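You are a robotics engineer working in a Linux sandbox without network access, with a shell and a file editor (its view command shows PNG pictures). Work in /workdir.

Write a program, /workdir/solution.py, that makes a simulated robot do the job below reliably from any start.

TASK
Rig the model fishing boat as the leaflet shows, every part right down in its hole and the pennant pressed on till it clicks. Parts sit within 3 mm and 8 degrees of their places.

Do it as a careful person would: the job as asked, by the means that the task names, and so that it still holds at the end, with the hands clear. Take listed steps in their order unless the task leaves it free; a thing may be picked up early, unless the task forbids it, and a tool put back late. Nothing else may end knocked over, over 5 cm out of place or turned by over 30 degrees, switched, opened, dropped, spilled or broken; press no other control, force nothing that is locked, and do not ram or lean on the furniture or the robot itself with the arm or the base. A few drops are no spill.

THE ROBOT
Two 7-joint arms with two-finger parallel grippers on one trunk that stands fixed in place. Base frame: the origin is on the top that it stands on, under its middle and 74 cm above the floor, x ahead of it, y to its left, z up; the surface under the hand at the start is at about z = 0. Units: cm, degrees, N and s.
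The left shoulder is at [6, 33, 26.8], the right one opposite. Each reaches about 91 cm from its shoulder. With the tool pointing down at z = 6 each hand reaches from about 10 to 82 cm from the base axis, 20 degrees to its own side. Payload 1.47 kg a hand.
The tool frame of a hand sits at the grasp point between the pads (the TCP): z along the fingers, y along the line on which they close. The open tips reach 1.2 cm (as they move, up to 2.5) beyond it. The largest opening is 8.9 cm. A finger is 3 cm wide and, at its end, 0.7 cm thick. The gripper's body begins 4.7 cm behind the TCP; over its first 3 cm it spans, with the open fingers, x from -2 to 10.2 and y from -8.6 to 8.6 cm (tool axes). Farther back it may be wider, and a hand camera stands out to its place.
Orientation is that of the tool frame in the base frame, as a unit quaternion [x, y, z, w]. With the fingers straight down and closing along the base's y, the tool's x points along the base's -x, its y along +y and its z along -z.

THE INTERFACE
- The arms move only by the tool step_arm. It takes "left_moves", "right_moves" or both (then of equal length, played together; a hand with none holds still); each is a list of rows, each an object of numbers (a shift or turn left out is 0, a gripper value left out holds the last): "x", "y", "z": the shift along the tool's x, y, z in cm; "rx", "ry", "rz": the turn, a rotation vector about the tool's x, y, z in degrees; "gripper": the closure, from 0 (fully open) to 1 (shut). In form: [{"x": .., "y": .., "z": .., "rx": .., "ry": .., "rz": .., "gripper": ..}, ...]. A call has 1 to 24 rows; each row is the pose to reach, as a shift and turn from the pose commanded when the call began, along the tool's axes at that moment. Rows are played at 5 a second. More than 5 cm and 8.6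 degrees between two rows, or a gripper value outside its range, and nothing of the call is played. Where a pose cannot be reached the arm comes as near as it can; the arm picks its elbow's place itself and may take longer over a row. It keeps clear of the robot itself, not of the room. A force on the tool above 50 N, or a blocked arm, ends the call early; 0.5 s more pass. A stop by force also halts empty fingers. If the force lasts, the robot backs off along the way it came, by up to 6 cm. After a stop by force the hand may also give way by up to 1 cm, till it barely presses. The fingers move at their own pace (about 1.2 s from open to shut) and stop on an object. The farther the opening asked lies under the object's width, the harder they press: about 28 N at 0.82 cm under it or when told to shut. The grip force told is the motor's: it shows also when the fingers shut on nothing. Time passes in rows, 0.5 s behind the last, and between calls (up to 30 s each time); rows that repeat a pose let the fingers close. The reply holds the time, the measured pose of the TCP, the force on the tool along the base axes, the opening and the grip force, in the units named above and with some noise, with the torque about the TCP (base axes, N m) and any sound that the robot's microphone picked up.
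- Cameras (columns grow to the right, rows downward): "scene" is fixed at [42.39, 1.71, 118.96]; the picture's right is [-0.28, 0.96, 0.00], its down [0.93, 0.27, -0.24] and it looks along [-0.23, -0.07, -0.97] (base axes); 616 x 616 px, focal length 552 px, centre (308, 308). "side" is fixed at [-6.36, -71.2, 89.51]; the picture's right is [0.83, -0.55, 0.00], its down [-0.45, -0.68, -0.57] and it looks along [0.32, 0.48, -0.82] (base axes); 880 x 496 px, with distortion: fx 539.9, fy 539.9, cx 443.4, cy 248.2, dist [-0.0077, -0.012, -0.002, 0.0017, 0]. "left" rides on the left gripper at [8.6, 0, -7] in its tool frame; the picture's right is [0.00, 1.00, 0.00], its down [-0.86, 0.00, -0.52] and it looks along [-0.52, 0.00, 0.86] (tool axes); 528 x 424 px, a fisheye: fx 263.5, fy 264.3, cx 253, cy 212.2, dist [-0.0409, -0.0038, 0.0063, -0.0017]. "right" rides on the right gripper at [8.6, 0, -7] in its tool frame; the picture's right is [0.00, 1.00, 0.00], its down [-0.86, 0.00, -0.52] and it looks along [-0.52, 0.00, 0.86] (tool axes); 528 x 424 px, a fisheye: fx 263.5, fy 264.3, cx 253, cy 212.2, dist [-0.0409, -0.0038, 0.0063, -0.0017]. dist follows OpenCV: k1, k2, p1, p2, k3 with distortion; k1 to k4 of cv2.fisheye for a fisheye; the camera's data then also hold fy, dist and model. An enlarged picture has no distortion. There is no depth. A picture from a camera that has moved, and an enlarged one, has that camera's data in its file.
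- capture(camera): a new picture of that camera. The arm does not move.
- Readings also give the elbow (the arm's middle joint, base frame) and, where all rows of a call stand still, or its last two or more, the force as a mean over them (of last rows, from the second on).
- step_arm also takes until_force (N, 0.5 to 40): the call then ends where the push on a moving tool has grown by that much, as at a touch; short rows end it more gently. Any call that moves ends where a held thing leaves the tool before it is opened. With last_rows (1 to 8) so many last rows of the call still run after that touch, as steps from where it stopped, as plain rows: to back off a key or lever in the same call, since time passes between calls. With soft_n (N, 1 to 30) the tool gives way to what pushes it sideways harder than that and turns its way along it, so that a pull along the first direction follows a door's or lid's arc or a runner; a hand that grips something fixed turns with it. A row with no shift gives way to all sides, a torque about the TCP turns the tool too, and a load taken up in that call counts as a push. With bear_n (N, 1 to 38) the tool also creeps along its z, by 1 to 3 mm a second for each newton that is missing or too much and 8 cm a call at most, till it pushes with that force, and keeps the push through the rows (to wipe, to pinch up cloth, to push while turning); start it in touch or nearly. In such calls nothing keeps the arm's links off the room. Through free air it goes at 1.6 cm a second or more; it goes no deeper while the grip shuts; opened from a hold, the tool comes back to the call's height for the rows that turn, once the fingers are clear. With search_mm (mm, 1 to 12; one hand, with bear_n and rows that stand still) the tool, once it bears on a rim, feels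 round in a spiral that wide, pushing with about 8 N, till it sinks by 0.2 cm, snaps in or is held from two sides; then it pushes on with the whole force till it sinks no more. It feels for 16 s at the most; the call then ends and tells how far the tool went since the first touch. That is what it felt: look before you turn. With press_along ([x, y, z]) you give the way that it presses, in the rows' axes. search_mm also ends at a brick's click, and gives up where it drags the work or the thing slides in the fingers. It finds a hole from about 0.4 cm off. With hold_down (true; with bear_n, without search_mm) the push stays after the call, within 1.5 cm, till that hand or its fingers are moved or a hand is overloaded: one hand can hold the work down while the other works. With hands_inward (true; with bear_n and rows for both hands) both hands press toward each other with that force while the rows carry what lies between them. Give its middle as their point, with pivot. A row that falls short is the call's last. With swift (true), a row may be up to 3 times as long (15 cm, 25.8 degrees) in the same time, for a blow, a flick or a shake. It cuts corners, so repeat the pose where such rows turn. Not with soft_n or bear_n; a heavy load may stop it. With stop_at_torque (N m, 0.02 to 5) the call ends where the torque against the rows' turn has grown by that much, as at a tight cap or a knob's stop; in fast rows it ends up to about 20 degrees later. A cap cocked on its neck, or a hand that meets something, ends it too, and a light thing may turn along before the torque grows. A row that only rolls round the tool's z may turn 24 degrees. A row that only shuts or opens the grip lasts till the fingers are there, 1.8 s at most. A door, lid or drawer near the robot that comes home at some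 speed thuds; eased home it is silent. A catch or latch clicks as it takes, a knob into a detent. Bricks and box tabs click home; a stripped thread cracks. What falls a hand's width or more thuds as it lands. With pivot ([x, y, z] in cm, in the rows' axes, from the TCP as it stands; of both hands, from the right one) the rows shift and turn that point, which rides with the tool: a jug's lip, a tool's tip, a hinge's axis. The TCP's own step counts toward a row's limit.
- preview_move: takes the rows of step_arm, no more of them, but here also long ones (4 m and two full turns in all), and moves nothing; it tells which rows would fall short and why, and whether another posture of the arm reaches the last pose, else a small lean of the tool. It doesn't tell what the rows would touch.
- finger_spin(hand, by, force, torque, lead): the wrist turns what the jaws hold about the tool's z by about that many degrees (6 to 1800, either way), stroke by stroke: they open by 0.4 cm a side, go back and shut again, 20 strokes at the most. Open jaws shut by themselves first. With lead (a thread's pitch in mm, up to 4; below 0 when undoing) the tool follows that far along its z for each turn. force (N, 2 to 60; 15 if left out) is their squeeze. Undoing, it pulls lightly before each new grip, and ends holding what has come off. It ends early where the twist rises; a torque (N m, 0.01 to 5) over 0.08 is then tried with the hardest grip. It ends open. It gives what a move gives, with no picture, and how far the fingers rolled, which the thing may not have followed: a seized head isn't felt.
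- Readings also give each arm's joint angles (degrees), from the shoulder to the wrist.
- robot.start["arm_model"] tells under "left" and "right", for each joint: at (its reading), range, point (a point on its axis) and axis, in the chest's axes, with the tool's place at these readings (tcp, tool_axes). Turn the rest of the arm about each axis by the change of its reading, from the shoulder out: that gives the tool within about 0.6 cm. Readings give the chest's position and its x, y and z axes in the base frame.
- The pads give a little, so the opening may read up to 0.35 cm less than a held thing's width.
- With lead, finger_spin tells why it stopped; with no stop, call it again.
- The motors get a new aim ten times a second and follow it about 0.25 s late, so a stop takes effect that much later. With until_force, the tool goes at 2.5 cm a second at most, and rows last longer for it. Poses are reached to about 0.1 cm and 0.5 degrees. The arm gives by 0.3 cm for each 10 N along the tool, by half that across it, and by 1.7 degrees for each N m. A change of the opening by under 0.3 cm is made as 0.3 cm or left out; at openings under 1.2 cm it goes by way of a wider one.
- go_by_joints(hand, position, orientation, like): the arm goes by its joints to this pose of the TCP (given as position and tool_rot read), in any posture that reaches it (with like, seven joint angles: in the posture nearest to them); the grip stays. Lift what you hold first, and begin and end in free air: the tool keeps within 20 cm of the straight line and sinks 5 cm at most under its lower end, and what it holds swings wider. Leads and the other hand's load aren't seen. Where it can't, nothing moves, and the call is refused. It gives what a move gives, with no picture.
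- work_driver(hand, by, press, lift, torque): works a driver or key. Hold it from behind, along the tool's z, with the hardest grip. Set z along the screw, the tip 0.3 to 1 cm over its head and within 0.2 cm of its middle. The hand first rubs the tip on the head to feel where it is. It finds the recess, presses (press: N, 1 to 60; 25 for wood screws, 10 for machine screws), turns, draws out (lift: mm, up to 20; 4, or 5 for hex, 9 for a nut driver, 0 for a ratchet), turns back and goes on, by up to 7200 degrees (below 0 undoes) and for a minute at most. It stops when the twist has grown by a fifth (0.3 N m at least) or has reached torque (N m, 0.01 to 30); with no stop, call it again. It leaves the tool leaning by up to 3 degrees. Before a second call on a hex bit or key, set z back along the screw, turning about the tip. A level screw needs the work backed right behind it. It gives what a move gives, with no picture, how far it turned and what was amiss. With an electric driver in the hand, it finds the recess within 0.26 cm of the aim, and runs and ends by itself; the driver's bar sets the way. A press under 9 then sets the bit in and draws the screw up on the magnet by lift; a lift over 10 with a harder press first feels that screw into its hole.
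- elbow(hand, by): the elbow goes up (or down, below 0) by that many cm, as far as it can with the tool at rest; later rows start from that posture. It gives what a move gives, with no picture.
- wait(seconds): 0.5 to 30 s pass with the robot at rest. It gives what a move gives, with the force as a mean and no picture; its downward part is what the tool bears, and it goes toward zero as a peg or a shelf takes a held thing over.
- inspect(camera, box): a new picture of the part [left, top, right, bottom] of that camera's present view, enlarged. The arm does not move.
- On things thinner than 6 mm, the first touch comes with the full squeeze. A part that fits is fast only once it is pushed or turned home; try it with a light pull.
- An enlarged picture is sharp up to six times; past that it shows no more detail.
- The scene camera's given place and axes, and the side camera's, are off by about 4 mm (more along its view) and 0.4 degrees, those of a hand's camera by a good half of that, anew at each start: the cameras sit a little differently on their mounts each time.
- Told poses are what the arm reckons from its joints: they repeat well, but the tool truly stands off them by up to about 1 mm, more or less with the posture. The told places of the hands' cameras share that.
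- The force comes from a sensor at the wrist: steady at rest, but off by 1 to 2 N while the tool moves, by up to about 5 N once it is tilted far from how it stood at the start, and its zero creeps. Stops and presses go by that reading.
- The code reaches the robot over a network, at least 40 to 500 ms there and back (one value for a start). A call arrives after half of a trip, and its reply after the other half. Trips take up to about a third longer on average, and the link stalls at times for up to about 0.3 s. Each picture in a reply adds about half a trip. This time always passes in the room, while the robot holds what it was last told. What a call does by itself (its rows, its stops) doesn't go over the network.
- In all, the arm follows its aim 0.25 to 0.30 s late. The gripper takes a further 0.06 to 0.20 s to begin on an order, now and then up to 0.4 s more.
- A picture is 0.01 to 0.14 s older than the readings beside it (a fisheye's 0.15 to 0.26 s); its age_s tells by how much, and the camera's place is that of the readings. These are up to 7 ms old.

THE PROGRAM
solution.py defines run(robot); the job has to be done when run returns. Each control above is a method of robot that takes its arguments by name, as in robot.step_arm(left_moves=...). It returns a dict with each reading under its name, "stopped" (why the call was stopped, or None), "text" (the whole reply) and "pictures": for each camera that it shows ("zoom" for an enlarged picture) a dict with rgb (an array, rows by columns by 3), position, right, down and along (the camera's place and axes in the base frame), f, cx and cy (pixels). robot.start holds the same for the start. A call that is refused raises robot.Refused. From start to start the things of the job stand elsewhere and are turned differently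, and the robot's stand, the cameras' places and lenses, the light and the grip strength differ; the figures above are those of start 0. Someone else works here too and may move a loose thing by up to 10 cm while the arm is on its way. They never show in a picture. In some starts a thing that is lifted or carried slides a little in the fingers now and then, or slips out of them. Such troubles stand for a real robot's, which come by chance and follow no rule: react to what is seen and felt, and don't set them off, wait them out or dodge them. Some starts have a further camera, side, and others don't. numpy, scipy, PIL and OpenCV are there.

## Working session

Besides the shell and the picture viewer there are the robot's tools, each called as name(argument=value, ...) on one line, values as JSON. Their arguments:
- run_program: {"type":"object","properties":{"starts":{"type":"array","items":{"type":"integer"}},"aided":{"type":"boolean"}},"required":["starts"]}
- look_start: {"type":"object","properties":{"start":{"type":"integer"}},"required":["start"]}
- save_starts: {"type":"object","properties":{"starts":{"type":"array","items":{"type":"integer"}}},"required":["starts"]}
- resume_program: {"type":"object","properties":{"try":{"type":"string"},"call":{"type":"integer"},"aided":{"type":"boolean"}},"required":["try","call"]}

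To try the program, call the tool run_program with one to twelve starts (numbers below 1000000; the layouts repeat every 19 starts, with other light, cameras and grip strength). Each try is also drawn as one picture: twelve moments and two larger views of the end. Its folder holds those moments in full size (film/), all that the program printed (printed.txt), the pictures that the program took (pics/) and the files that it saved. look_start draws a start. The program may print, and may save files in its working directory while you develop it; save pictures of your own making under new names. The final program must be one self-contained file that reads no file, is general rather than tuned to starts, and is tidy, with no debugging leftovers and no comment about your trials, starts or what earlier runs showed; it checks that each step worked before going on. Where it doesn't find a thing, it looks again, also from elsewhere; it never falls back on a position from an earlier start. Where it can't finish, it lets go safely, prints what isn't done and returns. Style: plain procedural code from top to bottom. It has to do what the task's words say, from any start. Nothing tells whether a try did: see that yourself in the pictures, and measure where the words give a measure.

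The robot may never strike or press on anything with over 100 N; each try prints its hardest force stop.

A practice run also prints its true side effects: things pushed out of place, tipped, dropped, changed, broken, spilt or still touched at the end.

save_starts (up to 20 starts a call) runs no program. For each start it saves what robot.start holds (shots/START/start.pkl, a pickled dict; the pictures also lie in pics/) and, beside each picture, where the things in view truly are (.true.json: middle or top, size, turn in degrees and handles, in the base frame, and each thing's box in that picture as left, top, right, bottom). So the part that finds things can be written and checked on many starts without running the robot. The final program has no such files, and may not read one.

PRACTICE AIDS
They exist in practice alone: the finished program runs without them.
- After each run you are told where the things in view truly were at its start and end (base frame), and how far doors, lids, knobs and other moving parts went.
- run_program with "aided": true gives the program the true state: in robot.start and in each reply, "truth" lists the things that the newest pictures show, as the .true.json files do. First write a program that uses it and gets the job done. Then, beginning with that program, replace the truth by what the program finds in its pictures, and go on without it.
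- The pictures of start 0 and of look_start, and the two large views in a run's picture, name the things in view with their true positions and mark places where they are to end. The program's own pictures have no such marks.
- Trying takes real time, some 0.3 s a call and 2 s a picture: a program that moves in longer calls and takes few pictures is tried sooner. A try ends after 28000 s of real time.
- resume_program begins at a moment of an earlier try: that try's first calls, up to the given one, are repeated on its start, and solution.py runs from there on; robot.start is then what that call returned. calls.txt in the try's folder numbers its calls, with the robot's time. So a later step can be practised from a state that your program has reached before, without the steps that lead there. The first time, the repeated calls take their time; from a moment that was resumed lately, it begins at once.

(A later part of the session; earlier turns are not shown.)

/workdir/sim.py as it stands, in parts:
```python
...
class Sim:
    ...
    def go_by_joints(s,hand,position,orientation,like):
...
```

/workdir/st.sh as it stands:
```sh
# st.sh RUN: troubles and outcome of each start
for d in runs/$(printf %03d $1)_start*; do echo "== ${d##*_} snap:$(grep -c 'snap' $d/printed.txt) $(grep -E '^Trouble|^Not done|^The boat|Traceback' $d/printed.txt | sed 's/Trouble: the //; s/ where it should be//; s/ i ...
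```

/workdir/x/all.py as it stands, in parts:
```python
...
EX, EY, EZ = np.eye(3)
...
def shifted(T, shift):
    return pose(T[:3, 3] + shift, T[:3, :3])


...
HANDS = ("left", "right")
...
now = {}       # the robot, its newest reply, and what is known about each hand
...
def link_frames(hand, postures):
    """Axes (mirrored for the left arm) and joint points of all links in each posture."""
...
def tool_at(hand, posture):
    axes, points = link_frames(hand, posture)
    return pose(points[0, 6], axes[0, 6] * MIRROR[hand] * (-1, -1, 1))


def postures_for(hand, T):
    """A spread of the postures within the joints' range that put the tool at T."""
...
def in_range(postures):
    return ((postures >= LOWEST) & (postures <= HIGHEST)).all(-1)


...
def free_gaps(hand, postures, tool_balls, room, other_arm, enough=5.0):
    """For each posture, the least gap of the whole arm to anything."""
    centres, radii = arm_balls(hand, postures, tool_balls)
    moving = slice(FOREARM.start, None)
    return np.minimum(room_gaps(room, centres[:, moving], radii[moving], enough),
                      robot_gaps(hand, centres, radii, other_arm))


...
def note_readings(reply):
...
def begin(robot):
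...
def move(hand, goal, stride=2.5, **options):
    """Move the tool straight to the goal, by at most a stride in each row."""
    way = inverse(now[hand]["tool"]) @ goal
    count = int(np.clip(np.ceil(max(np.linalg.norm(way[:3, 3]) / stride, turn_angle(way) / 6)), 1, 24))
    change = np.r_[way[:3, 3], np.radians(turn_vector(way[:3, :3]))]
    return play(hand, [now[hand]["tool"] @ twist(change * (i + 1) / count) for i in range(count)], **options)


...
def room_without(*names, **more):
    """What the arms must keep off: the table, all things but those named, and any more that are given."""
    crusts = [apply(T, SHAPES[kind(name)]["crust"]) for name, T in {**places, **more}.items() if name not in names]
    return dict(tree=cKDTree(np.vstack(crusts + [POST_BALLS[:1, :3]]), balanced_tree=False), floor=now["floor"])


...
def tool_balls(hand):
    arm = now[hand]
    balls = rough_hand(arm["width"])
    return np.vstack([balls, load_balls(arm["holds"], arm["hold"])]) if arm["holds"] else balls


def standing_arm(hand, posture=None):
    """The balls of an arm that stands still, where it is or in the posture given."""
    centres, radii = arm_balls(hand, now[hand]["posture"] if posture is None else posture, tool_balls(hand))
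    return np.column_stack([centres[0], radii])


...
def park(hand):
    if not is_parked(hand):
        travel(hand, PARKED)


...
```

```bash
cd /workdir && sed -n 204,235p runs/039_start95/printed.txt | cut -c1-200; sed -n 288,330p runs/039_start95/printed.txt | cut -c1-170; grep -n "^17[5-9]\|^18[0-9]\|^ *17[5-9] \|^ *18[0-9] " runs/039_start95/calls.txt | cut -c1-400; cat x/debug.py
```

```text
  MATCH62 cask 1 1.5 [1.2] [ 18.8 -48.9   1.8] up1.0 err None
  PLAN cask right 2.4  lean 0 0 w 1.87 tcp [-0.43  0.25  3.25] x [-0.87  0.5  -0.  ] to [0, 0, 9] 
> take cask [518s]
  #163 t318 step r [22.51, -48.93, 25.22] F[0.4, 0.0, 0.6] w3.67   
  #164 t322 go_b r [35.28, -43.64, 29.45] F[0.4, -0.2, 0.4] w3.67   
  #165 t324 go_b r [44.25, -54.8, 55.17] F[0.4, 0.0, 0.1] w3.67   
  #166 t327 go_b r [33.01, -42.87, 35.55] F[0.4, -0.2, 0.4] w3.67   
  #167 t328 go_b r [18.33, -48.73, 14.92] F[0.5, 0.1, 0.5] w3.67   
  fit63 cask p[59] sup 0.95 d [-0.05 -0.01 -0.01] r [-0.  -0.  -0.4]
  #169 t334 step r [18.41, -48.67, 4.5] F[0.4, 0.0, 0.5] w3.67 {'until_force': 6}  
  fit64 cask p[59, 60] sup 0.90 d [-0.01 -0.05 -0.16] r [-0.   0.1 -1. ]
  #171 t336 step r [18.39, -48.68, 4.32] F[0.4, -0.1, 0.4] w3.67 {'until_force': 6}  
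  #172 t337 step r [18.39, -48.68, 4.31] F[0.2, -0.1, 0.5] w1.88   
  #173 t345 step r [18.51, -48.69, 22.38] F[0.4, -0.3, 0.3] w1.88 {'until_force': 20}  
> insert right [553s]
  #174 t346 go_b r [25.8, -42.76, 21.22] F[-0.1, -0.6, 0.5] w1.88   
  #175 t348 go_b r [44.98, -39.48, 32.09] F[0.4, -0.2, 0.2] w1.88   
  REFUSED go_by_joints it found no way ther right [50.0, -40.0, -28.0, 145.0, 109.0, -43.0, 28.0] [39.0, -32.0, -4.0, 142.0, 68.0, -1.0, 28.0] [-145.0, -5.0, 78.0, 84.0, -3.0, 90.0, 2.0]
  #177 t354 step r [37.83, 2.58, 32.07] F[0.5, -0.3, 0.3] w1.88   
  REFUSED go_by_joints it found no way ther right [144.0, -41.0, -66.0, 112.0, 126.0, -52.0, -79.0] [82.0, -30.0, -17.0, 125.0, 68.0, 4.0, -26.0] [-145.0, -5.0, 78.0, 84.0, -3.0, 90.0, 2.0]
  #179 t355 go_b r [34.22, -0.55, 28.0] F[0.4, -0.6, 0.3] w1.88   
  #180 t357 go_b r [40.39, 5.13, 52.82] F[0.4, -0.3, 0.3] w1.88   
  REFUSED go_by_joints it found no way ther right [105.0, -36.0, -33.0, 125.0, 86.0, -19.0, -43.0] [72.0, -29.0, -8.0, 130.0, 57.0, 11.0, -16.0] [-145.0, -5.0, 78.0, 84.0, -3.0, 90.0, 2.0]
  REFUSED go_by_joints it found no way ther right [105.0, -36.0, -33.0, 125.0, 86.0, -19.0, -43.0] [63.0, -27.0, -1.0, 132.0, 48.0, 21.0, -8.0] [-145.0, -5.0, 78.0, 84.0, -3.0, 90.0, 2.0]
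  REFUSED go_by_joints it found no way ther right [105.0, -36.0, -33.0, 125.0, 86.0, -19.0, -43.0] [64.0, -27.0, -2.0, 131.0, 49.0, 20.0, -9.0] [-145.0, -5.0, 78.0, 84.0, -3.0, 90.0, 2.0]
  REFUSED go_by_joints it found no way ther right [105.0, -36.0, -33.0, 125.0, 86.0, -19.0, -43.0] [72.0, -30.0, -8.0, 131.0, 54.0, 14.0, -16.0] [-145.0, -5.0, 78.0, 84.0, -3.0, 90.0, 2.0]
  REFUSED go_by_joints it found no way ther right [105.0, -36.0, -33.0, 125.0, 86.0, -19.0, -43.0] [65.0, -28.0, -3.0, 131.0, 50.0, 18.0, -10.0] [-145.0, -5.0, 78.0, 84.0, -3.0, 90.0, 2.0]
  REFUSED go_by_joints it found no way ther right [105.0, -36.0, -33.0, 125.0, 86.0, -19.0, -43.0] [72.0, -29.0, -7.0, 130.0, 56.0, 12.0, -15.0] [-145.0, -5.0, 78.0, 84.0, -3.0, 90.0, 2.0]
  #187 t359 go_b r [39.57, 5.01, 52.58] F[0.6, -0.3, 0.3] w1.88   
  REFUSED go_by_joints it found no way ther right [100.0, -34.0, -29.0, 126.0, 91.0, -17.0, -45.0] [63.0, -27.0, -0.0, 132.0, 49.0, 19.0, -8.0] [-145.0, -5.0, 78.0, 84.0, -3.0, 90.0, 2.0]
  REFUSED go_by_joints it found no way ther right [100.0, -34.0, -29.0, 126.0, 91.0, -17.0, -45.0] [61.0, -27.0, 1.0, 132.0, 50.0, 21.0, -9.0] [-145.0, -5.0, 78.0, 84.0, -3.0, 90.0, 2.0]
Trouble: the right arm finds no way.
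Trouble: the right arm finds no way.
Trouble: the cask would not go in.
> set_down right [607s]
  #235 t377 go_b r [40.26, 5.86, 51.37] F[0.5, -0.3, 0.1] w1.88   
  REFUSED go_by_joints it found no way ther right [126.0, -35.0, -44.0, 109.0, 110.0, -37.0, -102.0] [76.0, -31.0, -38.0, 124.0, 71.0, -2.0, -60.0] [-145.0, -5.0, 78.0, 8
  #237 t382 step r [48.56, -39.5, 27.23] F[0.2, -0.2, 0.1] w1.88   
  REFUSED go_by_joints it found no way ther right [93.0, -67.0, -63.0, 115.0, 123.0, -66.0, -120.0] [54.0, -38.0, -42.0, 123.0, 73.0, -22.0, -64.0] [-145.0, -5.0, 78.0, 8
  #239 t388 step r [59.18, -37.27, 25.58] F[0.4, -0.6, 0.2] w1.88   
  REFUSED go_by_joints it found no way ther right [114.0, -50.0, -84.0, 100.0, 116.0, -59.0, -122.0] [61.0, -25.0, -49.0, 115.0, 64.0, -14.0, -59.0] [-145.0, -5.0, 78.0, 
  #241 t394 step r [58.76, -37.9, 21.25] F[-0.1, -0.3, 0.3] w1.88   
  REFUSED go_by_joints it found no way ther right [121.0, -51.0, -93.0, 96.0, 118.0, -62.0, -122.0] [58.0, -22.0, -50.0, 116.0, 58.0, -9.0, -51.0] [-145.0, -5.0, 78.0, 84
  #243 t399 step r [60.32, -37.65, 25.01] F[0.5, -0.5, 0.3] w1.88   
  #244 t401 go_b r [48.4, -42.27, 10.52] F[0.4, -0.4, 0.4] w1.88   
  #245 t406 step r [48.47, -42.28, 4.3] F[-0.1, -0.4, 1.2] w1.88 {'until_force': 3} stopped in row 22 (right hand): FORCE 
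  #246 t409 step r [48.38, -42.34, 4.28] F[0.1, -0.4, 0.2] w2.83   
  #247 t412 step r [48.47, -42.28, 10.34] F[0.2, -0.5, 0.4] w2.83 {'until_force': 20}  
  #248 t413 go_b r [50.61, -44.18, 18.12] F[0.4, -0.4, 0.3] w2.83   
  #249 t417 go_b r [26.71, -77.91, 44.11] F[0.3, -0.6, 0.6] w2.83   
  #250 t418 go_b r [24.75, -77.49, 44.65] F[0.6, -0.2, 0.6] w2.83   
Not done: cask, windlass, mizzen, mainsail, jib, pole 1, pole 2, pennant.
END 656s cpu 62 






















175:175 348.0 s go_by_joints
176:176 353.7 s step_arm
177:177 354.9 s go_by_joints
178:178 356.8 s go_by_joints
179:179 358.8 s go_by_joints
180:180 361.1 s go_by_joints
181:181 364.1 s step_arm
182:182 366.6 s go_by_joints
183:183 369.5 s step_arm
184:184 375.1 s step_arm
185:185 377.1 s go_by_joints
186:186 382.2 s step_arm
187:187 388.0 s step_arm
188:188 393.7 s step_arm
189:189 399.3 s step_arm


# ======== DEV ONLY
import pickle, time, traceback
np.set_printoptions(precision=2, suppress=True, linewidth=200)
DBG = dict(n=0, calls=0, t0=time.time(), raw=[])
def _draw(view, T):
    im = cv2.resize(view["rgb"], None, fx=1.5, fy=1.5, interpolation=cv2.INTER_CUBIC)
    for u in project(view, apply(T, outline(view, T)[0])):
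        cv2.circle(im, tuple(np.round(u * 1.5 + .25).astype(int).tolist()), 1, (0, 255, 255), -1)
    return im
_rp = read_picture
def read_picture(hand, shot):
    p = _rp(hand, shot); p["rgb"] = shot["rgb"]; p["id"] = len(DBG["raw"]); DBG["raw"].append(0)
    small = {k: v for k, v in p.items() if k not in ("smooth", "slopes", "distances", "rgb")}
    small["jpg"] = cv2.imencode(".jpg", shot["rgb"][..., ::-1], [cv2.IMWRITE_JPEG_QUALITY, 97, cv2.IMWRITE_JPEG_SAMPLING_FACTOR, 0x111111])[1]
    DBG["raw"][-1] = small
    return p
_vo = view_of
def view_of(picture, name, *a):
    return dict(_vo(picture, name, *a), name=name)
_fit = fit
FITS = []
def fit(views, T, frame, play):
    R, s = _fit(views, T, frame, play)
    d = inverse(frame) @ R @ inverse(T) @ frame
    print(f"  fit{len(FITS)} {views[0]['name']} p{[v['id'] for v in views]} sup {s:.2f} d {d[:3,3]} r {turn_vector(d[:3,:3]).round(1)}")
    FITS.append(dict(name=views[0]["name"], views=[(v["id"], v["screens"]) for v in views], T=T, frame=frame, play=play, R=R, s=s))
    return R, s
_search = search
def search(name, pictures, allowed, spots, *a):
    r = _search(name, pictures, allowed, spots, *a)
    if len(pictures) > 1: print("  search", name, [p["id"] for p in pictures], [(round(float(s), 2), middle_of(name, T).round(1).tolist(), round(float(T[2, 2]), 1)) for s, T in r[:3]])
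    return r
class _Spy:
    def __init__(s, r): s._r = r; s.start = r.start; s.Refused = r.Refused
    def __getattr__(s, k):
        f = getattr(s._r, k)
        def g(**kw):
            DBG["calls"] += 1
            try: r = f(**kw)
            except s.Refused as e:
                print("  REFUSED", k, str(e)[:20], kw.get("hand"), *([now[kw["hand"]]["posture"].round().tolist(), np.round(kw["like"]).tolist(), now[OTHER[kw["hand"]]]["posture"].round().tolist()] if "like" in kw else [])); raise
            if k == "inspect": DBG["truth"] = (r.get("truth") or []) + [t for t in DBG.get("truth") or [] if t["name"] not in [u["name"] for u in r.get("truth") or []]]
            else:
                h = kw.get("hand") or ("left" if "left_moves" in kw else "right")
                snd = [l for l in r["text"].split("\n") if "heard" in l.lower() or "click" in l.lower() or "thud" in l.lower() or "short" in l.lower() or "search" in l.lower()]
                print(f"  #{DBG['calls']} t{r['clock']:.0f} {k[:4]} {h[0]} {r[h+'_position']} F{r[h+'_wrist_force']} w{r[h+'_grip_width']}", {a: b for a, b in kw.items() if np.isscalar(b) and a != 'hand'} or "", (r["stopped"] or "").replace("the force on the tool changed by as much as was asked","FORCE")[:70].split(";")[0], snd or "")
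            return r
        return g
def _trace(fn):
    def g(*a, **k):
        print(">", fn.__name__, *[x for x in a if isinstance(x, str)], f"[{time.time()-DBG['t0']:.0f}s]")
        STATES[DBG["calls"]] = pickle.dumps((dict(places), {k: v for k, v in now.items() if k not in ("robot", "refusals")}))
        if time.process_time() > CPU_LIMIT: raise KeyboardInterrupt("cpu limit")
        return fn(*a, **k)
    return g
CPU_LIMIT = 2400
STATES = {}
for _n in TRACED: globals()[_n] = _trace(globals()[_n])
_run = run
def run(robot):
    try: _run(_Spy(robot))
    except BaseException: traceback.print_exc(file=__import__("sys").stdout)
    pickle.dump(dict(raw=DBG["raw"], fits=FITS, states=STATES), open("log.pkl", "wb"))
    print(f"END {time.time()-DBG['t0']:.0f}s cpu {time.process_time():.0f}", "\n" * 3000)
_tk0 = take
_push = push
def push(hand, seat, force):
    a = inverse(seat) @ held_pose(hand); h = _push(hand, seat, force); off = inverse(seat) @ held_pose(hand)
    print("  OFF", force, a[:2, 3], off[:3, 3], turn_vector(off[:3, :3]).round(1)); return h
_cs = check_seated
def check_seated(hand, name):
    _cs(hand, name); off = inverse(nearest_seat(name, places[name])) @ places[name]
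    print("  SEAT", name, is_home(name), off[:3, 3], turn_vector(off[:3, :3]).round(1))
_ma = matches_about
def matches_about(name, views, target, reach, earlier):
    r = _ma(name, views, target, reach, earlier)
    if r:
        T = r[0][1]; tr = [t for t in DBG.get("truth") or [] if kind(name) in t["name"].replace("hatch cover", "hatch")]
        e = min([(round(float(np.linalg.norm(middle_of(name, T) - t["centre"])), 1), round(abs(t["tilt"] - np.degrees(np.arccos(T[2, 2].clip(-1, 1)))))) for t in tr], default=None)
        FITS.append(dict(name=name, views=[(v["id"], v["screens"]) for v in views], T=T, R=T, frame=T, play=None, s=0, target=target, reach=reach))
        print(f"  MATCH{len(FITS)-1}", name, len(views), reach, np.round([rate(v, T, T[None], .05)[0] for v in views], 1), middle_of(name, T).round(1), f"up{T[2, 2]:.1f}", "err", e)
    return r

def take(name, p):
    H = inverse(p["pick"]["hold"]); ln = lambda T: round(float(np.degrees(np.arccos(np.clip(-T[2, 2], -1, 1)))))
    print("  PLAN", name, p["hand"], round(p["cost"], 1), "PASS" * bool(holder()), "lean", ln(p["pick"]["part"] @ H), ln(p["put"]["part"] @ H) if p["put"] else "-", "w", p["width"], "tcp", H[:3, 3], "x", H[:3, 0], "to", [0, 0, 9], "OUT" * bool(p["pick"]["shift"].any()))
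    return _tk0(name, p)
_attempt = attempt
def attempt(action, *a):
    def g():
        try: action(*a)
        except (Trouble, now["robot"].Refused): raise
        except Exception:
            traceback.print_exc(file=__import__("sys").stdout); raise
    return _attempt(g)
```

```bash
cd /workdir && cat src/g_planning.py; grep -h REFUSED runs/039_start*/printed.txt | wc -l; for f in runs/039_start*/printed.txt; do echo $f $(grep -c REFUSED $f); done
```

```text
# ---------------------------------------------------------------- choosing grips

# How far the tips pass the grip point, and how far that point lies off the middle of the pads.
BITES = np.array([(depth, aside) for depth in (1.7, 1.1, 0.75, 0.45, 0.25) for aside in (0, -0.5, 0.5, -1, 1)])
SLACKS, RELEASE = np.array([1.8, 0.9]), 0.9    # how much wider than the part the fingers open to take it and let it go
BITE_COSTS = 0.35 / BITES[:, 0] + 0.5 * BITES[:, 1] ** 2 + 0.6 / SLACKS[:, None] - 0.5
MIDDLE = (38, 0, 0)    # the spot of the table that both hands reach best
MEETINGS = ((32, 0, 33), (22, 0, 33), (42, 0, 33), (32, 0, 42))    # where one hand may pass a part to the other


def hand_gaps(room, poses, balls, enough):
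    """For each pose of the tool, the least gap between these balls of it and the room."""
    return room_gaps(room, apply_each(poses, balls[:, :3]), balls[:, 3], enough)


@functools.cache
def room_of(name):
    """The part alone, as something to keep off."""
    return dict(tree=cKDTree(SHAPES[kind(name)]["crust"]), floor=-np.inf)


def hindrance(name, poses, width):
    """For each pose of the tool on a part, how much it is in the way of a hand that takes the part from above."""
    way = dict(tree=cKDTree(GRIPS[name][-1][0] + np.outer(np.arange(0, 6, 0.5), EZ)), floor=-np.inf)
    return 1.6 * (1.9 - hand_gaps(way, poses, np.vstack([fine_hand(width), fine_hand(0)]), 1.9).clip(0))


@functools.cache
def grip_families(name, to_seat):
    """Each way to turn the tool for a grip: its width, and for each bite the tool's pose on the part and its costs."""
    families = []
    for point, lines, width, cost in GRIPS[name] + ([] if to_seat else HANDLES[name]):
        for axes in (line @ turn(EY, lean) for line in lines for lean in range(0, 360, 15)):
            poses = np.array([pose(point + axes @ (aside, 0, depth - tip_reach(width)), axes)
                              for depth, aside in BITES])
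            shut = hand_gaps(room_of(name), poses, fine_hand(width) + (0, 0, 0.2, 0), 0.3)
            gaps = [np.minimum(shut, hand_gaps(room_of(name), poses, fine_hand(width + slack), 0.1))
                    for slack in SLACKS]
            hides_mast = name == "pennant" and axes[2] @ TO_CAMERA > 0.97
            costs = cost + BITE_COSTS + (hides_mast if to_seat else hindrance(name, poses, width))
            costs[(shut >= 0.15) | (np.array(gaps) <= -0.08)] = np.inf
            if np.isfinite(costs.min()):
                families.append(dict(width=width, axes=axes, poses=poses, costs=costs))
    return families


def lean_cost(axes, steepest):
    """How unwelcome it is to lean the tool so; the camera may look down at most that far from upright."""
    lean = np.degrees(np.arccos(np.clip(-axes[2, 2], -1, 1)))
    slant = np.degrees(np.arccos(np.clip(axes[2] @ TO_CAMERA, -1, 1)))
    return np.inf if lean > 95 or slant > steepest else (lean / 65) ** 2 + 0.5 * (slant / steepest) ** 2


def leg(T, direction, gaps_at, wanted):
    """Tool poses from T in that direction, until gaps_at tells of the gap wanted or of the best there is."""
    poses = np.array([shifted(T, direction * distance) for distance in np.arange(1.5, 26, 1.5)])
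    gaps = gaps_at(poses)
    return poses[:max(3, 1 + np.argmax(gaps >= min(wanted, gaps.max())))]


def free_shifts(name, T, room):
    """Level shifts, the shortest first, along which the part at T runs into nothing."""
    crust = apply(T, thin(SHAPES[kind(name)]["crust"], 0.5)) + 0.5 * EZ
    shifts = lathe([(length, 0) for length in np.arange(0, 12, 0.5)], sides=16).reshape(-1, 16, 3)
    touches = np.isfinite(room["tree"].query(crust + shifts[..., None, :], distance_upper_bound=0.3)[0]).sum(-1)
    return shifts[np.cumsum(touches > touches[0] + 1, axis=0) == 0]


def way_out(name, T, room):
    """The shift that the part at T needs to come out from under other things."""
    crust, others = apply(T, thin(SHAPES[kind(name)]["crust"], 1)), places.keys() - {name}
    if cover(others, crust).max() > 2.3 and not is_near(T, nearest_seat(name, T), 2.5, 25):
        for shift in free_shifts(name, T, room):
            if cover(others, crust + shift - unit(shift)).max() < 2.3 and cover(others, crust + shift).max() < 2.3:
                return shift + 0.5 * EZ
    return np.zeros(3)


def station(hand, name, T, hold, opening, room, shift=np.zeros(3)):
    """How the arm stands with the part at T, backs off empty, and after the shift rises loaded; None if it cannot."""
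    tool = T @ inverse(hold)
    rough, other_arm = rough_hand(opening), room.get("other_arm", standing_arm(OTHER[hand], PARKED))

    def arm_costs(postures):
        centres, radii = arm_balls(hand, postures, rough)
        links = slice(FOREARM.start, len(LINK_BALLS))
        gaps = np.minimum(room_gaps(room, centres[:, links], radii[links]), robot_gaps(hand, centres, radii, other_arm))
        return np.where(gaps > 1.2, strain(postures) + 0.1 * (4.5 - gaps).clip(0) ** 2, np.inf)

    postures = postures_for(hand, tool)
    costs = arm_costs(postures) if len(postures) else np.array([np.inf])
    if np.isinf(costs.min()):
        return None
    back = leg(tool, -tool[:3, 2], lambda poses: np.minimum(
        hand_gaps(room, poses, rough, 2.5), hand_gaps(room_of(name), inverse(T) @ poses, rough, 2.5)), 2.5)
    loaded = np.vstack([rough, load_balls(name, hold)])
    up = np.vstack([np.linspace(tool, shifted(tool, shift), int(np.linalg.norm(shift))),
                    leg(shifted(tool, shift), EZ, lambda poses: hand_gaps(room, poses, loaded, 4), 4)])
    if hand_gaps(room, np.vstack([back, up]), fine_hand(opening), 0.3).min() < 0.1:
        return None
    for choice in np.argsort(costs)[:min(8, np.isfinite(costs).sum())]:
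        ways = follow(hand, postures[choice], back), follow(hand, postures[choice], up)
        if ways[0] is not None and ways[1] is not None:
            cost = max(costs[choice], arm_costs(np.vstack(ways)).max())
            if np.isfinite(cost):
                return dict(cost=cost, part=T, hold=hold, shift=shift, back=ways[0][-1], up=ways[1][-1])
    return None


def repeats(hand, end):
    """How many steps with this part have ended short of its seat with the tool about as at this end of a carry."""
    return sum(is_near(end["part"] @ inverse(end["hold"]), T, 12, 25) for T in now[hand]["tried"])


def plan_carry(name, start, seats, hands, room):
    """The best hand, grip and postures that take the part from the start to one of the seats.

    With no seats, it is only to be picked up. The cost is infinite where there is no way.
    """
    families, ends = grip_families(kind(name), bool(seats)), [start, *seats]
    leans = np.array([[lean_cost(T[:3, :3] @ family["axes"], 55 if end else 72) for end, T in enumerate(ends)]
                      for family in families])
    leans = leans[:, :1] + (leans[:, 1:] if seats else 0)
    floors, shift = leans + [[family["costs"].min()] for family in families], way_out(name, start, room)

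    @functools.cache
    def crowding(family, end, slack):
        shut, opened = (fine_hand(families[family]["width"] + extra) for extra in (0, slack))
        gaps = hand_gaps(room, ends[end] @ families[family]["poses"], np.vstack([shut[shut[:, 2] > 1.5], opened]), 0.35)
        return np.where(gaps > 0.08, 20 * (0.35 - gaps) ** 2, np.inf)

    @functools.cache
    def stand(hand, family, bite, end, slack):
        hold, opening = inverse(families[family]["poses"][bite]), families[family]["width"] + slack
        return station(hand, name, ends[end], hold, opening, room, shift * (end == 0))

    best, patience = dict(cost=np.inf, hand=hands[0]), 25
    for family, goal in zip(*np.unravel_index(np.argsort(floors, axis=None), floors.shape)):
        if floors[family, goal] + 0.4 >= best["cost"] or patience <= 0:
            break
        costs = families[family]["costs"] + leans[family, goal] + [crowding(family, 0, slack) for slack in SLACKS]
        if seats and np.isfinite(costs.min()):
            costs += crowding(family, goal + 1, RELEASE)
        if costs.min() + 0.3 >= best["cost"]:
            continue
        wide, bite = np.unravel_index(costs.argmin(), costs.shape)
        patience -= np.isfinite(best["cost"])
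        for hand in hands:
            pick = stand(hand, family, bite, 0, SLACKS[wide])
            put = pick and seats and stand(hand, family, bite, goal + 1, RELEASE)
            cost = costs.min() + sum(end["cost"] + repeats(hand, end) for end in (pick, put) if end)
            if (put if seats else pick) and cost < best["cost"]:
                best = dict(cost=cost, hand=hand, pick=pick, put=put, width=families[family]["width"],
                            slack=SLACKS[wide])
    return best


def resting_places(name, rests):
    """Poses of the part in these ways of resting, turned every way, on the freest spots of the table."""
    crusts = np.vstack([apply(T, SHAPES[kind(other)]["crust"]) for other, T in places.items() if other != name])
    spots = np.mgrid[22:56:2, -50:60:2, 0:1].reshape(3, -1).T
    spots = spots[in_work_area(spots, 14)]
    merits = cKDTree(crusts * (1, 1, 0)).query(spots)[0].clip(0, 12) - 0.04 * np.linalg.norm(spots - MIDDLE, axis=1)
    poses = []
    for _ in range(2):
        best = spots[merits.argmax()]
        merits[np.linalg.norm(spots - best, axis=1) < 15] = -np.inf
        for rest in rests:
            twins = len(same_turns(name, 45)) if abs(rest[2, 2]) > 0.99 and kind(name) not in ROUND else 1
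            poses += [pose(best, turn(EZ, yaw)) @ rest for yaw in range(0, 360 // twins, 45 // twins)]
    return poses


def plan_way(name, spare):
    """The carry to the part's seat or, where that is awkward, a way to pick it up for the other hand; or None."""
    room, seats = dict(room_without(name), spare=spare), seats_of(name)
    plans = [plan_carry(name, places[name], seats, HANDS, room)]
    if plans[0]["cost"] > 5:
        for hand in HANDS:
            plans.append(plan_carry(name, places[name], [], [hand], room))
            plans[-1]["cost"] += 3 + min(plan_carry(name, seats[0], seats[:1], [OTHER[hand]], room)["cost"] / 2, 8)
    plan = min(plans, key=lambda plan: plan["cost"])
    return plan if np.isfinite(plan["cost"]) else None


def fingers_behind(name, way):
    """Free poses of the shut fingers from which they meet the part on that way, the most promising first."""
    chance, balls, tools, costs = now["chance"], fine_hand(0), [], []
    points = apply(places[name], SHAPES[kind(name)]["dots"])
    lowest = max(points[:, 2].min(), 0) + 0.25
    offsets = abs(np.cross(way, points - points.mean(0))[:, 2])
    for point in chance.choice(points[(points[:, 2] > lowest + 0.2) & (offsets < 0.7 * offsets.max())], 2000):
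        yaw, lean, roll = chance.random(3) ** (1, 1.5, 1) * (360, 90, 360)
        axes = turn(EZ, yaw) @ turn(EY, 180 + lean) @ turn(EZ, roll)
        soles = balls[:, :3] @ axes.T - balls[:, 3:] * EZ
        sole = soles[soles[:, 2] < soles[:, 2].min() + 0.05].mean(0)
        tools.append(pose(np.r_[point[:2], max(point[2] - 1, lowest)] - chance.uniform(1, 3) * way - sole, axes))
        costs.append(lean_cost(axes, 150) + 0.3 * abs(np.cross(way, point - points.mean(0))[2]) + 0.3 * point[2])
    tools = np.array(tools)[np.argsort(costs)]
    return tools[hand_gaps(room_without(), tools, balls, 0.3) > 0.2]


def plan_shove(name):
    """The hand and its postures for pushing a part into the open with the tips of the shut fingers."""
    T, room, start = places[name], room_without(name), middle_of(name) * (1, 1, 0)
    shifts = free_shifts(name, T, room)
    shifts = shifts[(shifts.any(1) & in_work_area(start + shifts, 15)) | (shifts @ (MIDDLE - start) > 0)]
    ends = start + shifts
    merits = (sum(room["tree"].query(ends + z * EZ)[0].clip(0, 10) for z in (4, 12, 20))
              + 2 * np.linalg.norm(shifts, axis=1).clip(0, 4) - 0.2 * np.linalg.norm(ends - MIDDLE, axis=1))
    shifts = shifts[np.argsort(-merits)]
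    for shift in shifts[np.sort(np.unique(unit(shifts).round(2), axis=0, return_index=True)[1])]:
        for tool in fingers_behind(name, unit(shift))[:60:2]:
            for hand in HANDS:
                if put := station(hand, name, T, inverse(tool) @ T, 0, room, shift + unit(shift)):
                    return hand, put
    raise Trouble(f"no hand reaches the {name}")


def offer_posture(giver, axes):
    """An easy posture that holds the part out with the tool turned so and lets the hand draw back, or None."""
    arm, room, other_arm = now[giver], room_without(), standing_arm(OTHER[giver], PARKED)
    grip_point = apply(arm["hold"], GRIPS[kind(arm["holds"])][-1][0])
    for point in MEETINGS:
        tool = pose(point - axes @ grip_point, axes)
        for posture in sorted(postures_for(giver, tool), key=strain)[:24:6]:
            way = follow(giver, posture, [tool @ pose(-back * EZ) for back in range(0, 13, 3)])
            if way is not None and free_gaps(giver, way, tool_balls(giver), room, other_arm).min() > 3:
                return posture
    return None


def plan_pass(giver, seats):
    """The other hand's carry from this one to one of the seats, with the posture that offers the part; or None."""
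    name, hold = now[giver]["holds"], now[giver]["hold"]
    postures = [offer_posture(giver, turn(EZ, yaw * MIRROR[giver][1]) @ turn(EY, tilt) @ turn(EZ, roll))
                for yaw, tilt in ((90, 90), (45, 90), (90, 135), (70, 60)) for roll in range(0, 360, 45)]
    offers = [(tool_at(giver, posture), posture) for posture in postures if posture is not None]
    best = dict(cost=np.inf)
    for number, (tool, posture) in enumerate(sorted(offers, key=lambda offer: -(offer[0] @ hold)[2, 2])):
        room = room_without(**gripper_poses(giver, tool) | gripper_poses(giver, tool, RELEASE))
        balls = standing_arm(giver, posture)
        room.update(other_arm=balls[balls[:, 3] > 2], spare=0.2)
        plan = plan_carry(name, tool @ hold, seats, [OTHER[giver]], room)
        best = min(best, dict(plan, offer=posture), key=lambda plan: plan["cost"])
        if best["cost"] < 2.5 + 0.12 * number:
            break
    return best if np.isfinite(best["cost"]) else None


def best_station(hand, goals):
    """The best way to bring the part, as it is held now, to one of the goals, or None."""
    arm, room = now[hand], room_without()
    opening = arm["width"] + RELEASE
    best, least = None, np.inf
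    for T in goals:
        tool = T @ inverse(arm["hold"])
        lean, gap = lean_cost(tool[:3, :3], 75), hand_gaps(room, tool[None], fine_hand(opening), 0.3)[0]
        put = gap > 0.05 and lean < least and station(hand, arm["holds"], T, arm["hold"], opening, room)
        if put and lean + put["cost"] < least:
            best, least = put, lean + put["cost"]
    return best


def plan_rest(hand):
    """How to put the held part on the table, as it would rest there or else as it is held."""
    name, axes = now[hand]["holds"], held_pose(hand)[:3, :3]
    corners = corners_of(name, pose(axes=axes))
    as_held = pose(-np.r_[corners.mean(0)[:2], corners[:, 2].min()], axes)
    for rests in (rest_poses(name), [as_held, shifted(as_held, EZ)]):
        put = best_station(hand, resting_places(name, rests))
        if put:
            return put
    raise Trouble(f"the {name} cannot be put anywhere as it is held")


def plan_press(name):
    """The hand and its postures for pressing on top of a part with shut fingers."""
    room, top = room_without(name), SHAPES[name]["corners"][:, 2].max()
    choices = []
    for lean in (0, -15, 15):
        for hand in HANDS:
            for yaw in range(0, 360, 30):
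                tips = pose(top * EZ, turn(EZ, yaw) @ turn(EY, 180 + lean))
                put = station(hand, name, places[name], inverse(tips @ pose(-tip_reach(0) * EZ)), 0, room)
                if put:
                    choices.append((put["cost"] + abs(put["back"] - now[hand]["posture"]).mean() / 30, hand, put))
        if choices:
            return min(choices, key=lambda choice: choice[0])[1:]
    raise Trouble(f"no hand reaches the top of the {name}")


97
runs/039_start88/printed.txt 0
runs/039_start89/printed.txt 1
runs/039_start90/printed.txt 0
runs/039_start91/printed.txt 0
runs/039_start92/printed.txt 0
runs/039_start93/printed.txt 1
runs/039_start94/printed.txt 0
runs/039_start95/printed.txt 54
runs/039_start96/printed.txt 1
runs/039_start97/printed.txt 1
runs/039_start98/printed.txt 32
runs/039_start99/printed.txt 7
```

```bash
cd /workdir && for s in 89 93 96 97 99; do echo == $s; grep -A1 REFUSED runs/039_start$s/printed.txt | sed 's/\.0//g; s/go_by_joints it found no way ther//' | cut -c1-170; done; echo == 98;  grep -B1 -A1 "REFUSED\|^Trouble" runs/039_start98/printed.txt | sed 's/\.0,/,/g; s/go_by_joints it found no way ther//' | cut -c1-130 | head -70
```

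```text
== 89
  REFUSED  left [90, -60, 32, 130, -24, 117, -85] [97, -84, 19, 141, -13, 86, -84] [64, 19, 14, 74, -3, 88, 76]
  #418 t803 step l [2.25, 16.71, 46.48] F[0.2, -1, -0.2] w1.61   
== 93
  REFUSED  left [84, -48, 47, 152, -12, 89, -65] [133, -76, 39, 141, -19, 98, -87] [55, 8, 19, 121, -3, 52, 83]
  #190 t348 step l [-6.87, 24.87, 41.51] F[-0.3, 0.5, -0.7] w4.43   
== 96
  REFUSED  left [130, 14, -97, 144, 30, 31, 150] [104, -2, -77, 106, 25, 25, 118] [-144, -5, 77, 84, -3, 90, 2]
  #97 t204 step l [634, 4.36, 44.76] F[-0.4, -0.9, -1.3] w3.99   
== 97
  REFUSED  right [73, 17, -95, 140, 39, 34, -34] [51, -11, -66, 136, 31, 35, -66] [-145, -5, 78, 84, -4, 90, 3]
  #273 t640 step r [53.64, -39.55, 19.54] F[1, 0.4, 0.4] w0  stopped in row 10 (right hand): the held thing left the tool ['heard: thud']
== 99
  REFUSED  right [58, 36, 15, 59, 11, 68, 85] [54, -41, -14, 152, -21, 55, -131] [-143, -4, 76, 84, -4, 90, 3]
  #74 t147 step r [37.33, 4.46, 33.47] F[0.3, 0.1, -0.1] w3.39   
--
  REFUSED  right [43, -28, -23, 138, 97, -15, -85] [42, -14, -5, 129, 57, 14, -64] [-144, -4, 78, 84, -4, 90, 3]
  REFUSED  right [43, -28, -23, 138, 97, -15, -85] [41, -11, -1, 127, 48, 20, -59] [-144, -4, 78, 84, -4, 90, 3]
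  REFUSED  right [43, -28, -23, 138, 97, -15, -85] [41, -10, 1, 126, 45, 22, -57] [-144, -4, 78, 84, -4, 90, 3]
  REFUSED  right [43, -28, -23, 138, 97, -15, -85] [41, -11, -1, 127, 48, 20, -59] [-144, -4, 78, 84, -4, 90, 3]
  REFUSED  right [43, -28, -23, 138, 97, -15, -85] [41, -11, -1, 128, 49, 20, -60] [-144, -4, 78, 84, -4, 90, 3]
  REFUSED  right [43, -28, -23, 138, 97, -15, -85] [40, -16, -4, 133, 64, 10, -68] [-144, -4, 78, 84, -4, 90, 3]
  #257 t475 step r [33.19, 10.59, 20.71] F[0.2, -0.4, 0.1] w3   
== 98
  #69 t157 go_b l [30.9, -5.35, 17.02] F[-1.9, -0.8, 0.5] w1.8   
  REFUSED  left [79, -11, -26, 147, 57, 22, -60.0] [103, -29, -28, 151, 101, -20, -93.0] [-144, -5, 77, 84, -3, 90, 2.0]
  REFUSED  left [79, -11, -26, 147, 57, 22, -60.0] [133, -52, -32, 157, 152, -70, -133.0] [-144, -5, 77, 84, -3, 90, 2.0]
  #72 t160 go_b l [28.66, -2.53, 17.61] F[-1.9, -0.8, 1.0] w1.8   
  REFUSED  left [83, -20, -16, 161, 59, -4, -66.0] [133, -52, -32, 157, 152, -70, -133.0] [-144, -5, 77, 84, -3, 90, 2.0]
  REFUSED  left [83, -20, -16, 161, 59, -4, -66.0] [133, -52, -32, 157, 152, -70, -133.0] [-144, -5, 77, 84, -3, 90, 2.0]
  REFUSED  left [83, -20, -16, 161, 59, -4, -66.0] [133, -52, -32, 157, 152, -70, -133.0] [-144, -5, 77, 84, -3, 90, 2.0]
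  REFUSED  left [83, -20, -16, 161, 59, -4, -66.0] [122, -43, -30, 153, 130, -51, -117.0] [-144, -5, 77, 84, -3, 90, 2.0]
  #77 t163 step l [20.06, 7.74, 21.78] F[-1.4, -0.6, 0.2] w1.8   
  #78 t165 go_b l [19.75, -0.02, 40.28] F[-3.5, -2, 1.5] w1.8   
  REFUSED  left [72, -65, 6, 167, 88, 4, -70.0] [133, -52, -32, 157, 152, -70, -133.0] [-144, -5, 77, 84, -3, 90, 2.0]
  REFUSED  left [72, -65, 6, 167, 88, 4, -70.0] [133, -52, -32, 157, 152, -70, -133.0] [-144, -5, 77, 84, -3, 90, 2.0]
  #81 t167 go_b l [20.68, 0.49, 39.42] F[-2.8, -1.6, 1.6] w1.8   
  REFUSED  left [77, -64, 4, 166, 95, -2, -74.0] [133, -52, -32, 157, 152, -70, -133.0] [-144, -5, 77, 84, -3, 90, 2.0]
  REFUSED  left [77, -64, 4, 166, 95, -2, -74.0] [133, -52, -32, 157, 152, -70, -133.0] [-144, -5, 77, 84, -3, 90, 2.0]
Trouble: the left arm finds no way.
> insert left [290s]
  REFUSED  left [77, -64, 4, 166, 95, -2, -74.0] [133, -51, -32, 157, 152, -70, -133.0] [-144, -5, 77, 84, -3, 90, 2.0]
  REFUSED  left [77, -64, 4, 166, 95, -2, -74.0] [133, -51, -32, 157, 152, -70, -133.0] [-144, -5, 77, 84, -3, 90, 2.0]
  REFUSED  left [77, -64, 4, 166, 95, -2, -74.0] [131, -51, -30, 156, 150, -66, -130.0] [-144, -5, 77, 84, -3, 90, 2.0]
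  REFUSED  left [77, -64, 4, 166, 95, -2, -74.0] [133, -51, -32, 157, 152, -70, -133.0] [-144, -5, 77, 84, -3, 90, 2.0]
  REFUSED  left [77, -64, 4, 166, 95, -2, -74.0] [133, -51, -32, 157, 152, -70, -133.0] [-144, -5, 77, 84, -3, 90, 2.0]
  REFUSED  left [77, -64, 4, 166, 95, -2, -74.0] [129, -52, -28, 151, 148, -67, -126.0] [-144, -5, 77, 84, -3, 90, 2.0]
  REFUSED  left [77, -64, 4, 166, 95, -2, -74.0] [133, -51, -32, 157, 152, -70, -133.0] [-144, -5, 77, 84, -3, 90, 2.0]
  REFUSED  left [77, -64, 4, 166, 95, -2, -74.0] [133, -51, -32, 157, 152, -70, -133.0] [-144, -5, 77, 84, -3, 90, 2.0]
  REFUSED  left [77, -64, 4, 166, 95, -2, -74.0] [101, -57, -11, 157, 120, -30, -100.0] [-144, -5, 77, 84, -3, 90, 2.0]
  REFUSED  left [77, -64, 4, 166, 95, -2, -74.0] [133, -51, -32, 157, 152, -70, -133.0] [-144, -5, 77, 84, -3, 90, 2.0]
Trouble: the left arm finds no way.
> insert left [297s]
  REFUSED  left [77, -64, 4, 166, 95, -2, -74.0] [133, -51, -32, 157, 152, -70, -133.0] [-144, -5, 77, 84, -3, 90, 2.0]
  REFUSED  left [77, -64, 4, 166, 95, -2, -74.0] [133, -51, -32, 157, 152, -70, -133.0] [-144, -5, 77, 84, -3, 90, 2.0]
  REFUSED  left [77, -64, 4, 166, 95, -2, -74.0] [114, -56, -19, 155, 142, -48, -128.0] [-144, -5, 77, 84, -3, 90, 2.0]
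  REFUSED  left [77, -64, 4, 166, 95, -2, -74.0] [133, -51, -32, 157, 152, -70, -133.0] [-144, -5, 77, 84, -3, 90, 2.0]
  REFUSED  left [77, -64, 4, 166, 95, -2, -74.0] [133, -51, -32, 157, 152, -70, -133.0] [-144, -5, 77, 84, -3, 90, 2.0]
  REFUSED  left [77, -64, 4, 166, 95, -2, -74.0] [132, -53, -31, 155, 151, -69, -132.0] [-144, -5, 77, 84, -3, 90, 2.0]
  REFUSED  left [77, -64, 4, 166, 95, -2, -74.0] [133, -51, -32, 157, 152, -70, -133.0] [-144, -5, 77, 84, -3, 90, 2.0]
  REFUSED  left [77, -64, 4, 166, 95, -2, -74.0] [133, -51, -32, 157, 152, -70, -133.0] [-144, -5, 77, 84, -3, 90, 2.0]
  REFUSED  left [77, -64, 4, 166, 95, -2, -74.0] [113, -60, -21, 155, 136, -49, -115.0] [-144, -5, 77, 84, -3, 90, 2.0]
  REFUSED  left [77, -64, 4, 166, 95, -2, -74.0] [133, -51, -32, 157, 152, -70, -133.0] [-144, -5, 77, 84, -3, 90, 2.0]
Trouble: the left arm finds no way.
> insert left [303s]
  REFUSED  left [77, -64, 4, 166, 95, -2, -74.0] [133, -51, -32, 157, 152, -70, -133.0] [-144, -5, 77, 84, -3, 90, 2.0]
  REFUSED  left [77, -64, 4, 166, 95, -2, -74.0] [133, -51, -32, 157, 152, -70, -133.0] [-144, -5, 77, 84, -3, 90, 2.0]
  #106 t176 go_b l [21.1, 1.51, 35.34] F[-3.2, -1.8, 1.1] w1.8   
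```

```bash
cd /workdir && grep -h "REFUSED" runs/0[0-3]*/printed.txt | cut -c1-200 | sed 's/\[.*//' | sort | uniq -c | sort -rn | head; ls x; cat mk.sh; cat fv.py | head -40
```

```text
    240   REFUSED go_by_joints it found no way there; nothing moved
     62   REFUSED go_by_joints it found no way ther right 
     35   REFUSED go_by_joints it found no way ther left 
      1 REFUSED left 
all.py
b1.py
b2.py
b3.py
b4.py
base0.py
c1.py
c_arms_prm.py
c_arms_rrt.py
cal15.pkl
carries.pkl
cases.py
collect.py
debug.py
edge.py
exp1.py
exp10.py
exp11.py
exp12.py
exp2.py
exp3.py
exp4.py
exp5.py
exp6.py
exp7.py
exp8.py
exp9.py
fit_big.py
fit_finger.py
fit_small.py
found0.pkl
found11.pkl
found13.pkl
found16.pkl
found17.pkl
found3.pkl
found7.pkl
found8.pkl
geo.py
hs.py
hv.pkl
hv.py
hv2.py
hv3.py
kin0.py
lf.py
lying14.pkl
lying5.pkl
mv0.py
only.py
places0.pkl
places1.pkl
places10.pkl
places11.pkl
places12.pkl
places13.pkl
places14.pkl
places15.pkl
places16.pkl
places17.pkl
places18.pkl
places2.pkl
places3.pkl
places4.pkl
places5.pkl
places6.pkl
places7.pkl
places8.pkl
places9.pkl
q1.py
q2.py
res.py
seats.py
small15.pkl
td.py
tg.py
tl.py
tsh.py
tw.py
vb.py
vd.py
vis0.py
why.py
cd /workdir; (cat src/*.py; echo "TRACED=[n for n in 'install take insert locate set_down press_home take_stock shove'.split() if n in globals()]"; cat x/debug.py $@) > solution.py
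from dev import *
import sys
def load(r):
    d=glob.glob(f'runs/{r}')[-1];L=pickle.load(open(d+'/log.pkl','rb'));return L
def picture(L,i):
    p=dict(L['raw'][i]);rgb=cv2.imdecode(p['jpg'],1)[...,::-1].copy()
    smooth = cv2.GaussianBlur(rgb.astype(np.float32), (0, 0), 1.0)
    slopes = np.array([cv2.Sobel(smooth, -1, 1, 0), cv2.Sobel(smooth, -1, 0, 1)]) / 8
    return dict(p,rgb=rgb,smooth=smooth,slopes=slopes,distances=[])
def views(L,k):
    F=L['fits'][k];return [dict(picture(L,i),body=SHAPES[kind(F['name'])],screens=s) for i,s in F['views']]
def over(v,T,tag='',z=2):
    im=cv2.resize(v['rgb'],None,fx=z,fy=z,interpolation=cv2.INTER_CUBIC)
    if T is not None:
      for u in project(v,apply(T,outline(v,T)[0])): cv2.circle(im,tuple(np.round(u*z+(z-1)/2).astype(int).tolist()),2,(0,255,255),-1)
    cv2.putText(im,tag,(6,36),0,1.2,(255,255,0),3);return im
def state(L,call):
    k=max(c for c in L['states'] if c<=call);P,N=pickle.loads(L['states'][k]);places.clear();places.update(P);now.clear();now.update(N,refusals=[])
if __name__=='__main__':
    L=load(sys.argv[1]);ims=[]
    for a in sys.argv[4:]:
        if a[0]=='p': ims.append(over(picture(L,int(a[1:])),None,a));continue
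        k,_,sel=a.partition(':');k=int(k);V=views(L,k)
        for v in (V if not sel else [V[int(j)] for j in sel.split(',')]): ims.append(over(v,L['fits'][k]['R'],f"fit{k} p{v['id']}"))
    mon(ims,int(sys.argv[2]),size=int(sys.argv[3]))
```

```bash
cd /workdir && cat > x/exp13.py <<'E'

def run(robot):
    begin(robot)
    for hand in HANDS:
        tool = now[hand]["tool"]
        move(hand, shifted(tool, max(0, 40 - tool[2, 3]) * EZ), 4)
    park("left")
    hand = "right"; rng = np.random.default_rng(int(abs(robot.start["right_position"][0]) * 100)); log = []
    room = room_without(); other = standing_arm("left"); balls = tool_balls(hand); t0 = time.time()
    while len(log) < 500 and time.time() - t0 < 400:
        a = now[hand]["posture"].copy()
        if rng.random() < 0.5:
            b = rng.uniform((-60, -60, -70, 60, -150, -75, -140), (140, 30, 70, 160, 150, 100, 140))
            b = a + (b - a) * rng.uniform(0.3, 1)
        else:
            P = postures_for(hand, now[hand]["tool"])
            P = P[abs(P - a).max(1) < 90]
            if not len(P): continue
            b = P[rng.integers(len(P))] + rng.normal(size=7) * 6
        if not in_range(b): continue
        S = np.linspace(a, b, 30)
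        g = free_gaps(hand, S, balls, room, other, 14)
        if g.min() < min(3, g[0] - 0.1) or g[-1] < 3: continue
        p = link_frames(hand, S)[1][:, 6]
        if np.linalg.norm(p - np.linspace(p[0], p[-1], 30), axis=1).max() > 12 or p[:, 2].min() < min(p[0, 2], p[-1, 2]) - 2.5 or p[:, 2].min() < 38: continue
        goal = tool_at(hand, b)
        try:
            r = note_readings(robot.go_by_joints(hand=hand, position=goal[:3, 3].tolist(), like=b.tolist(), orientation=Rotation.from_matrix(goal[:3, :3]).as_quat().tolist()))
            log.append((a, b, now[hand]["posture"].copy(), r["stopped"]))
        except robot.Refused as e:
            log.append((a, b, None, str(e)))
    pickle.dump(log, open("hops.pkl", "wb"))
    print(len(log), sum(l[2] is None for l in log))
E
sh mk.sh x/exp13.py
```

```text
(no output)
```

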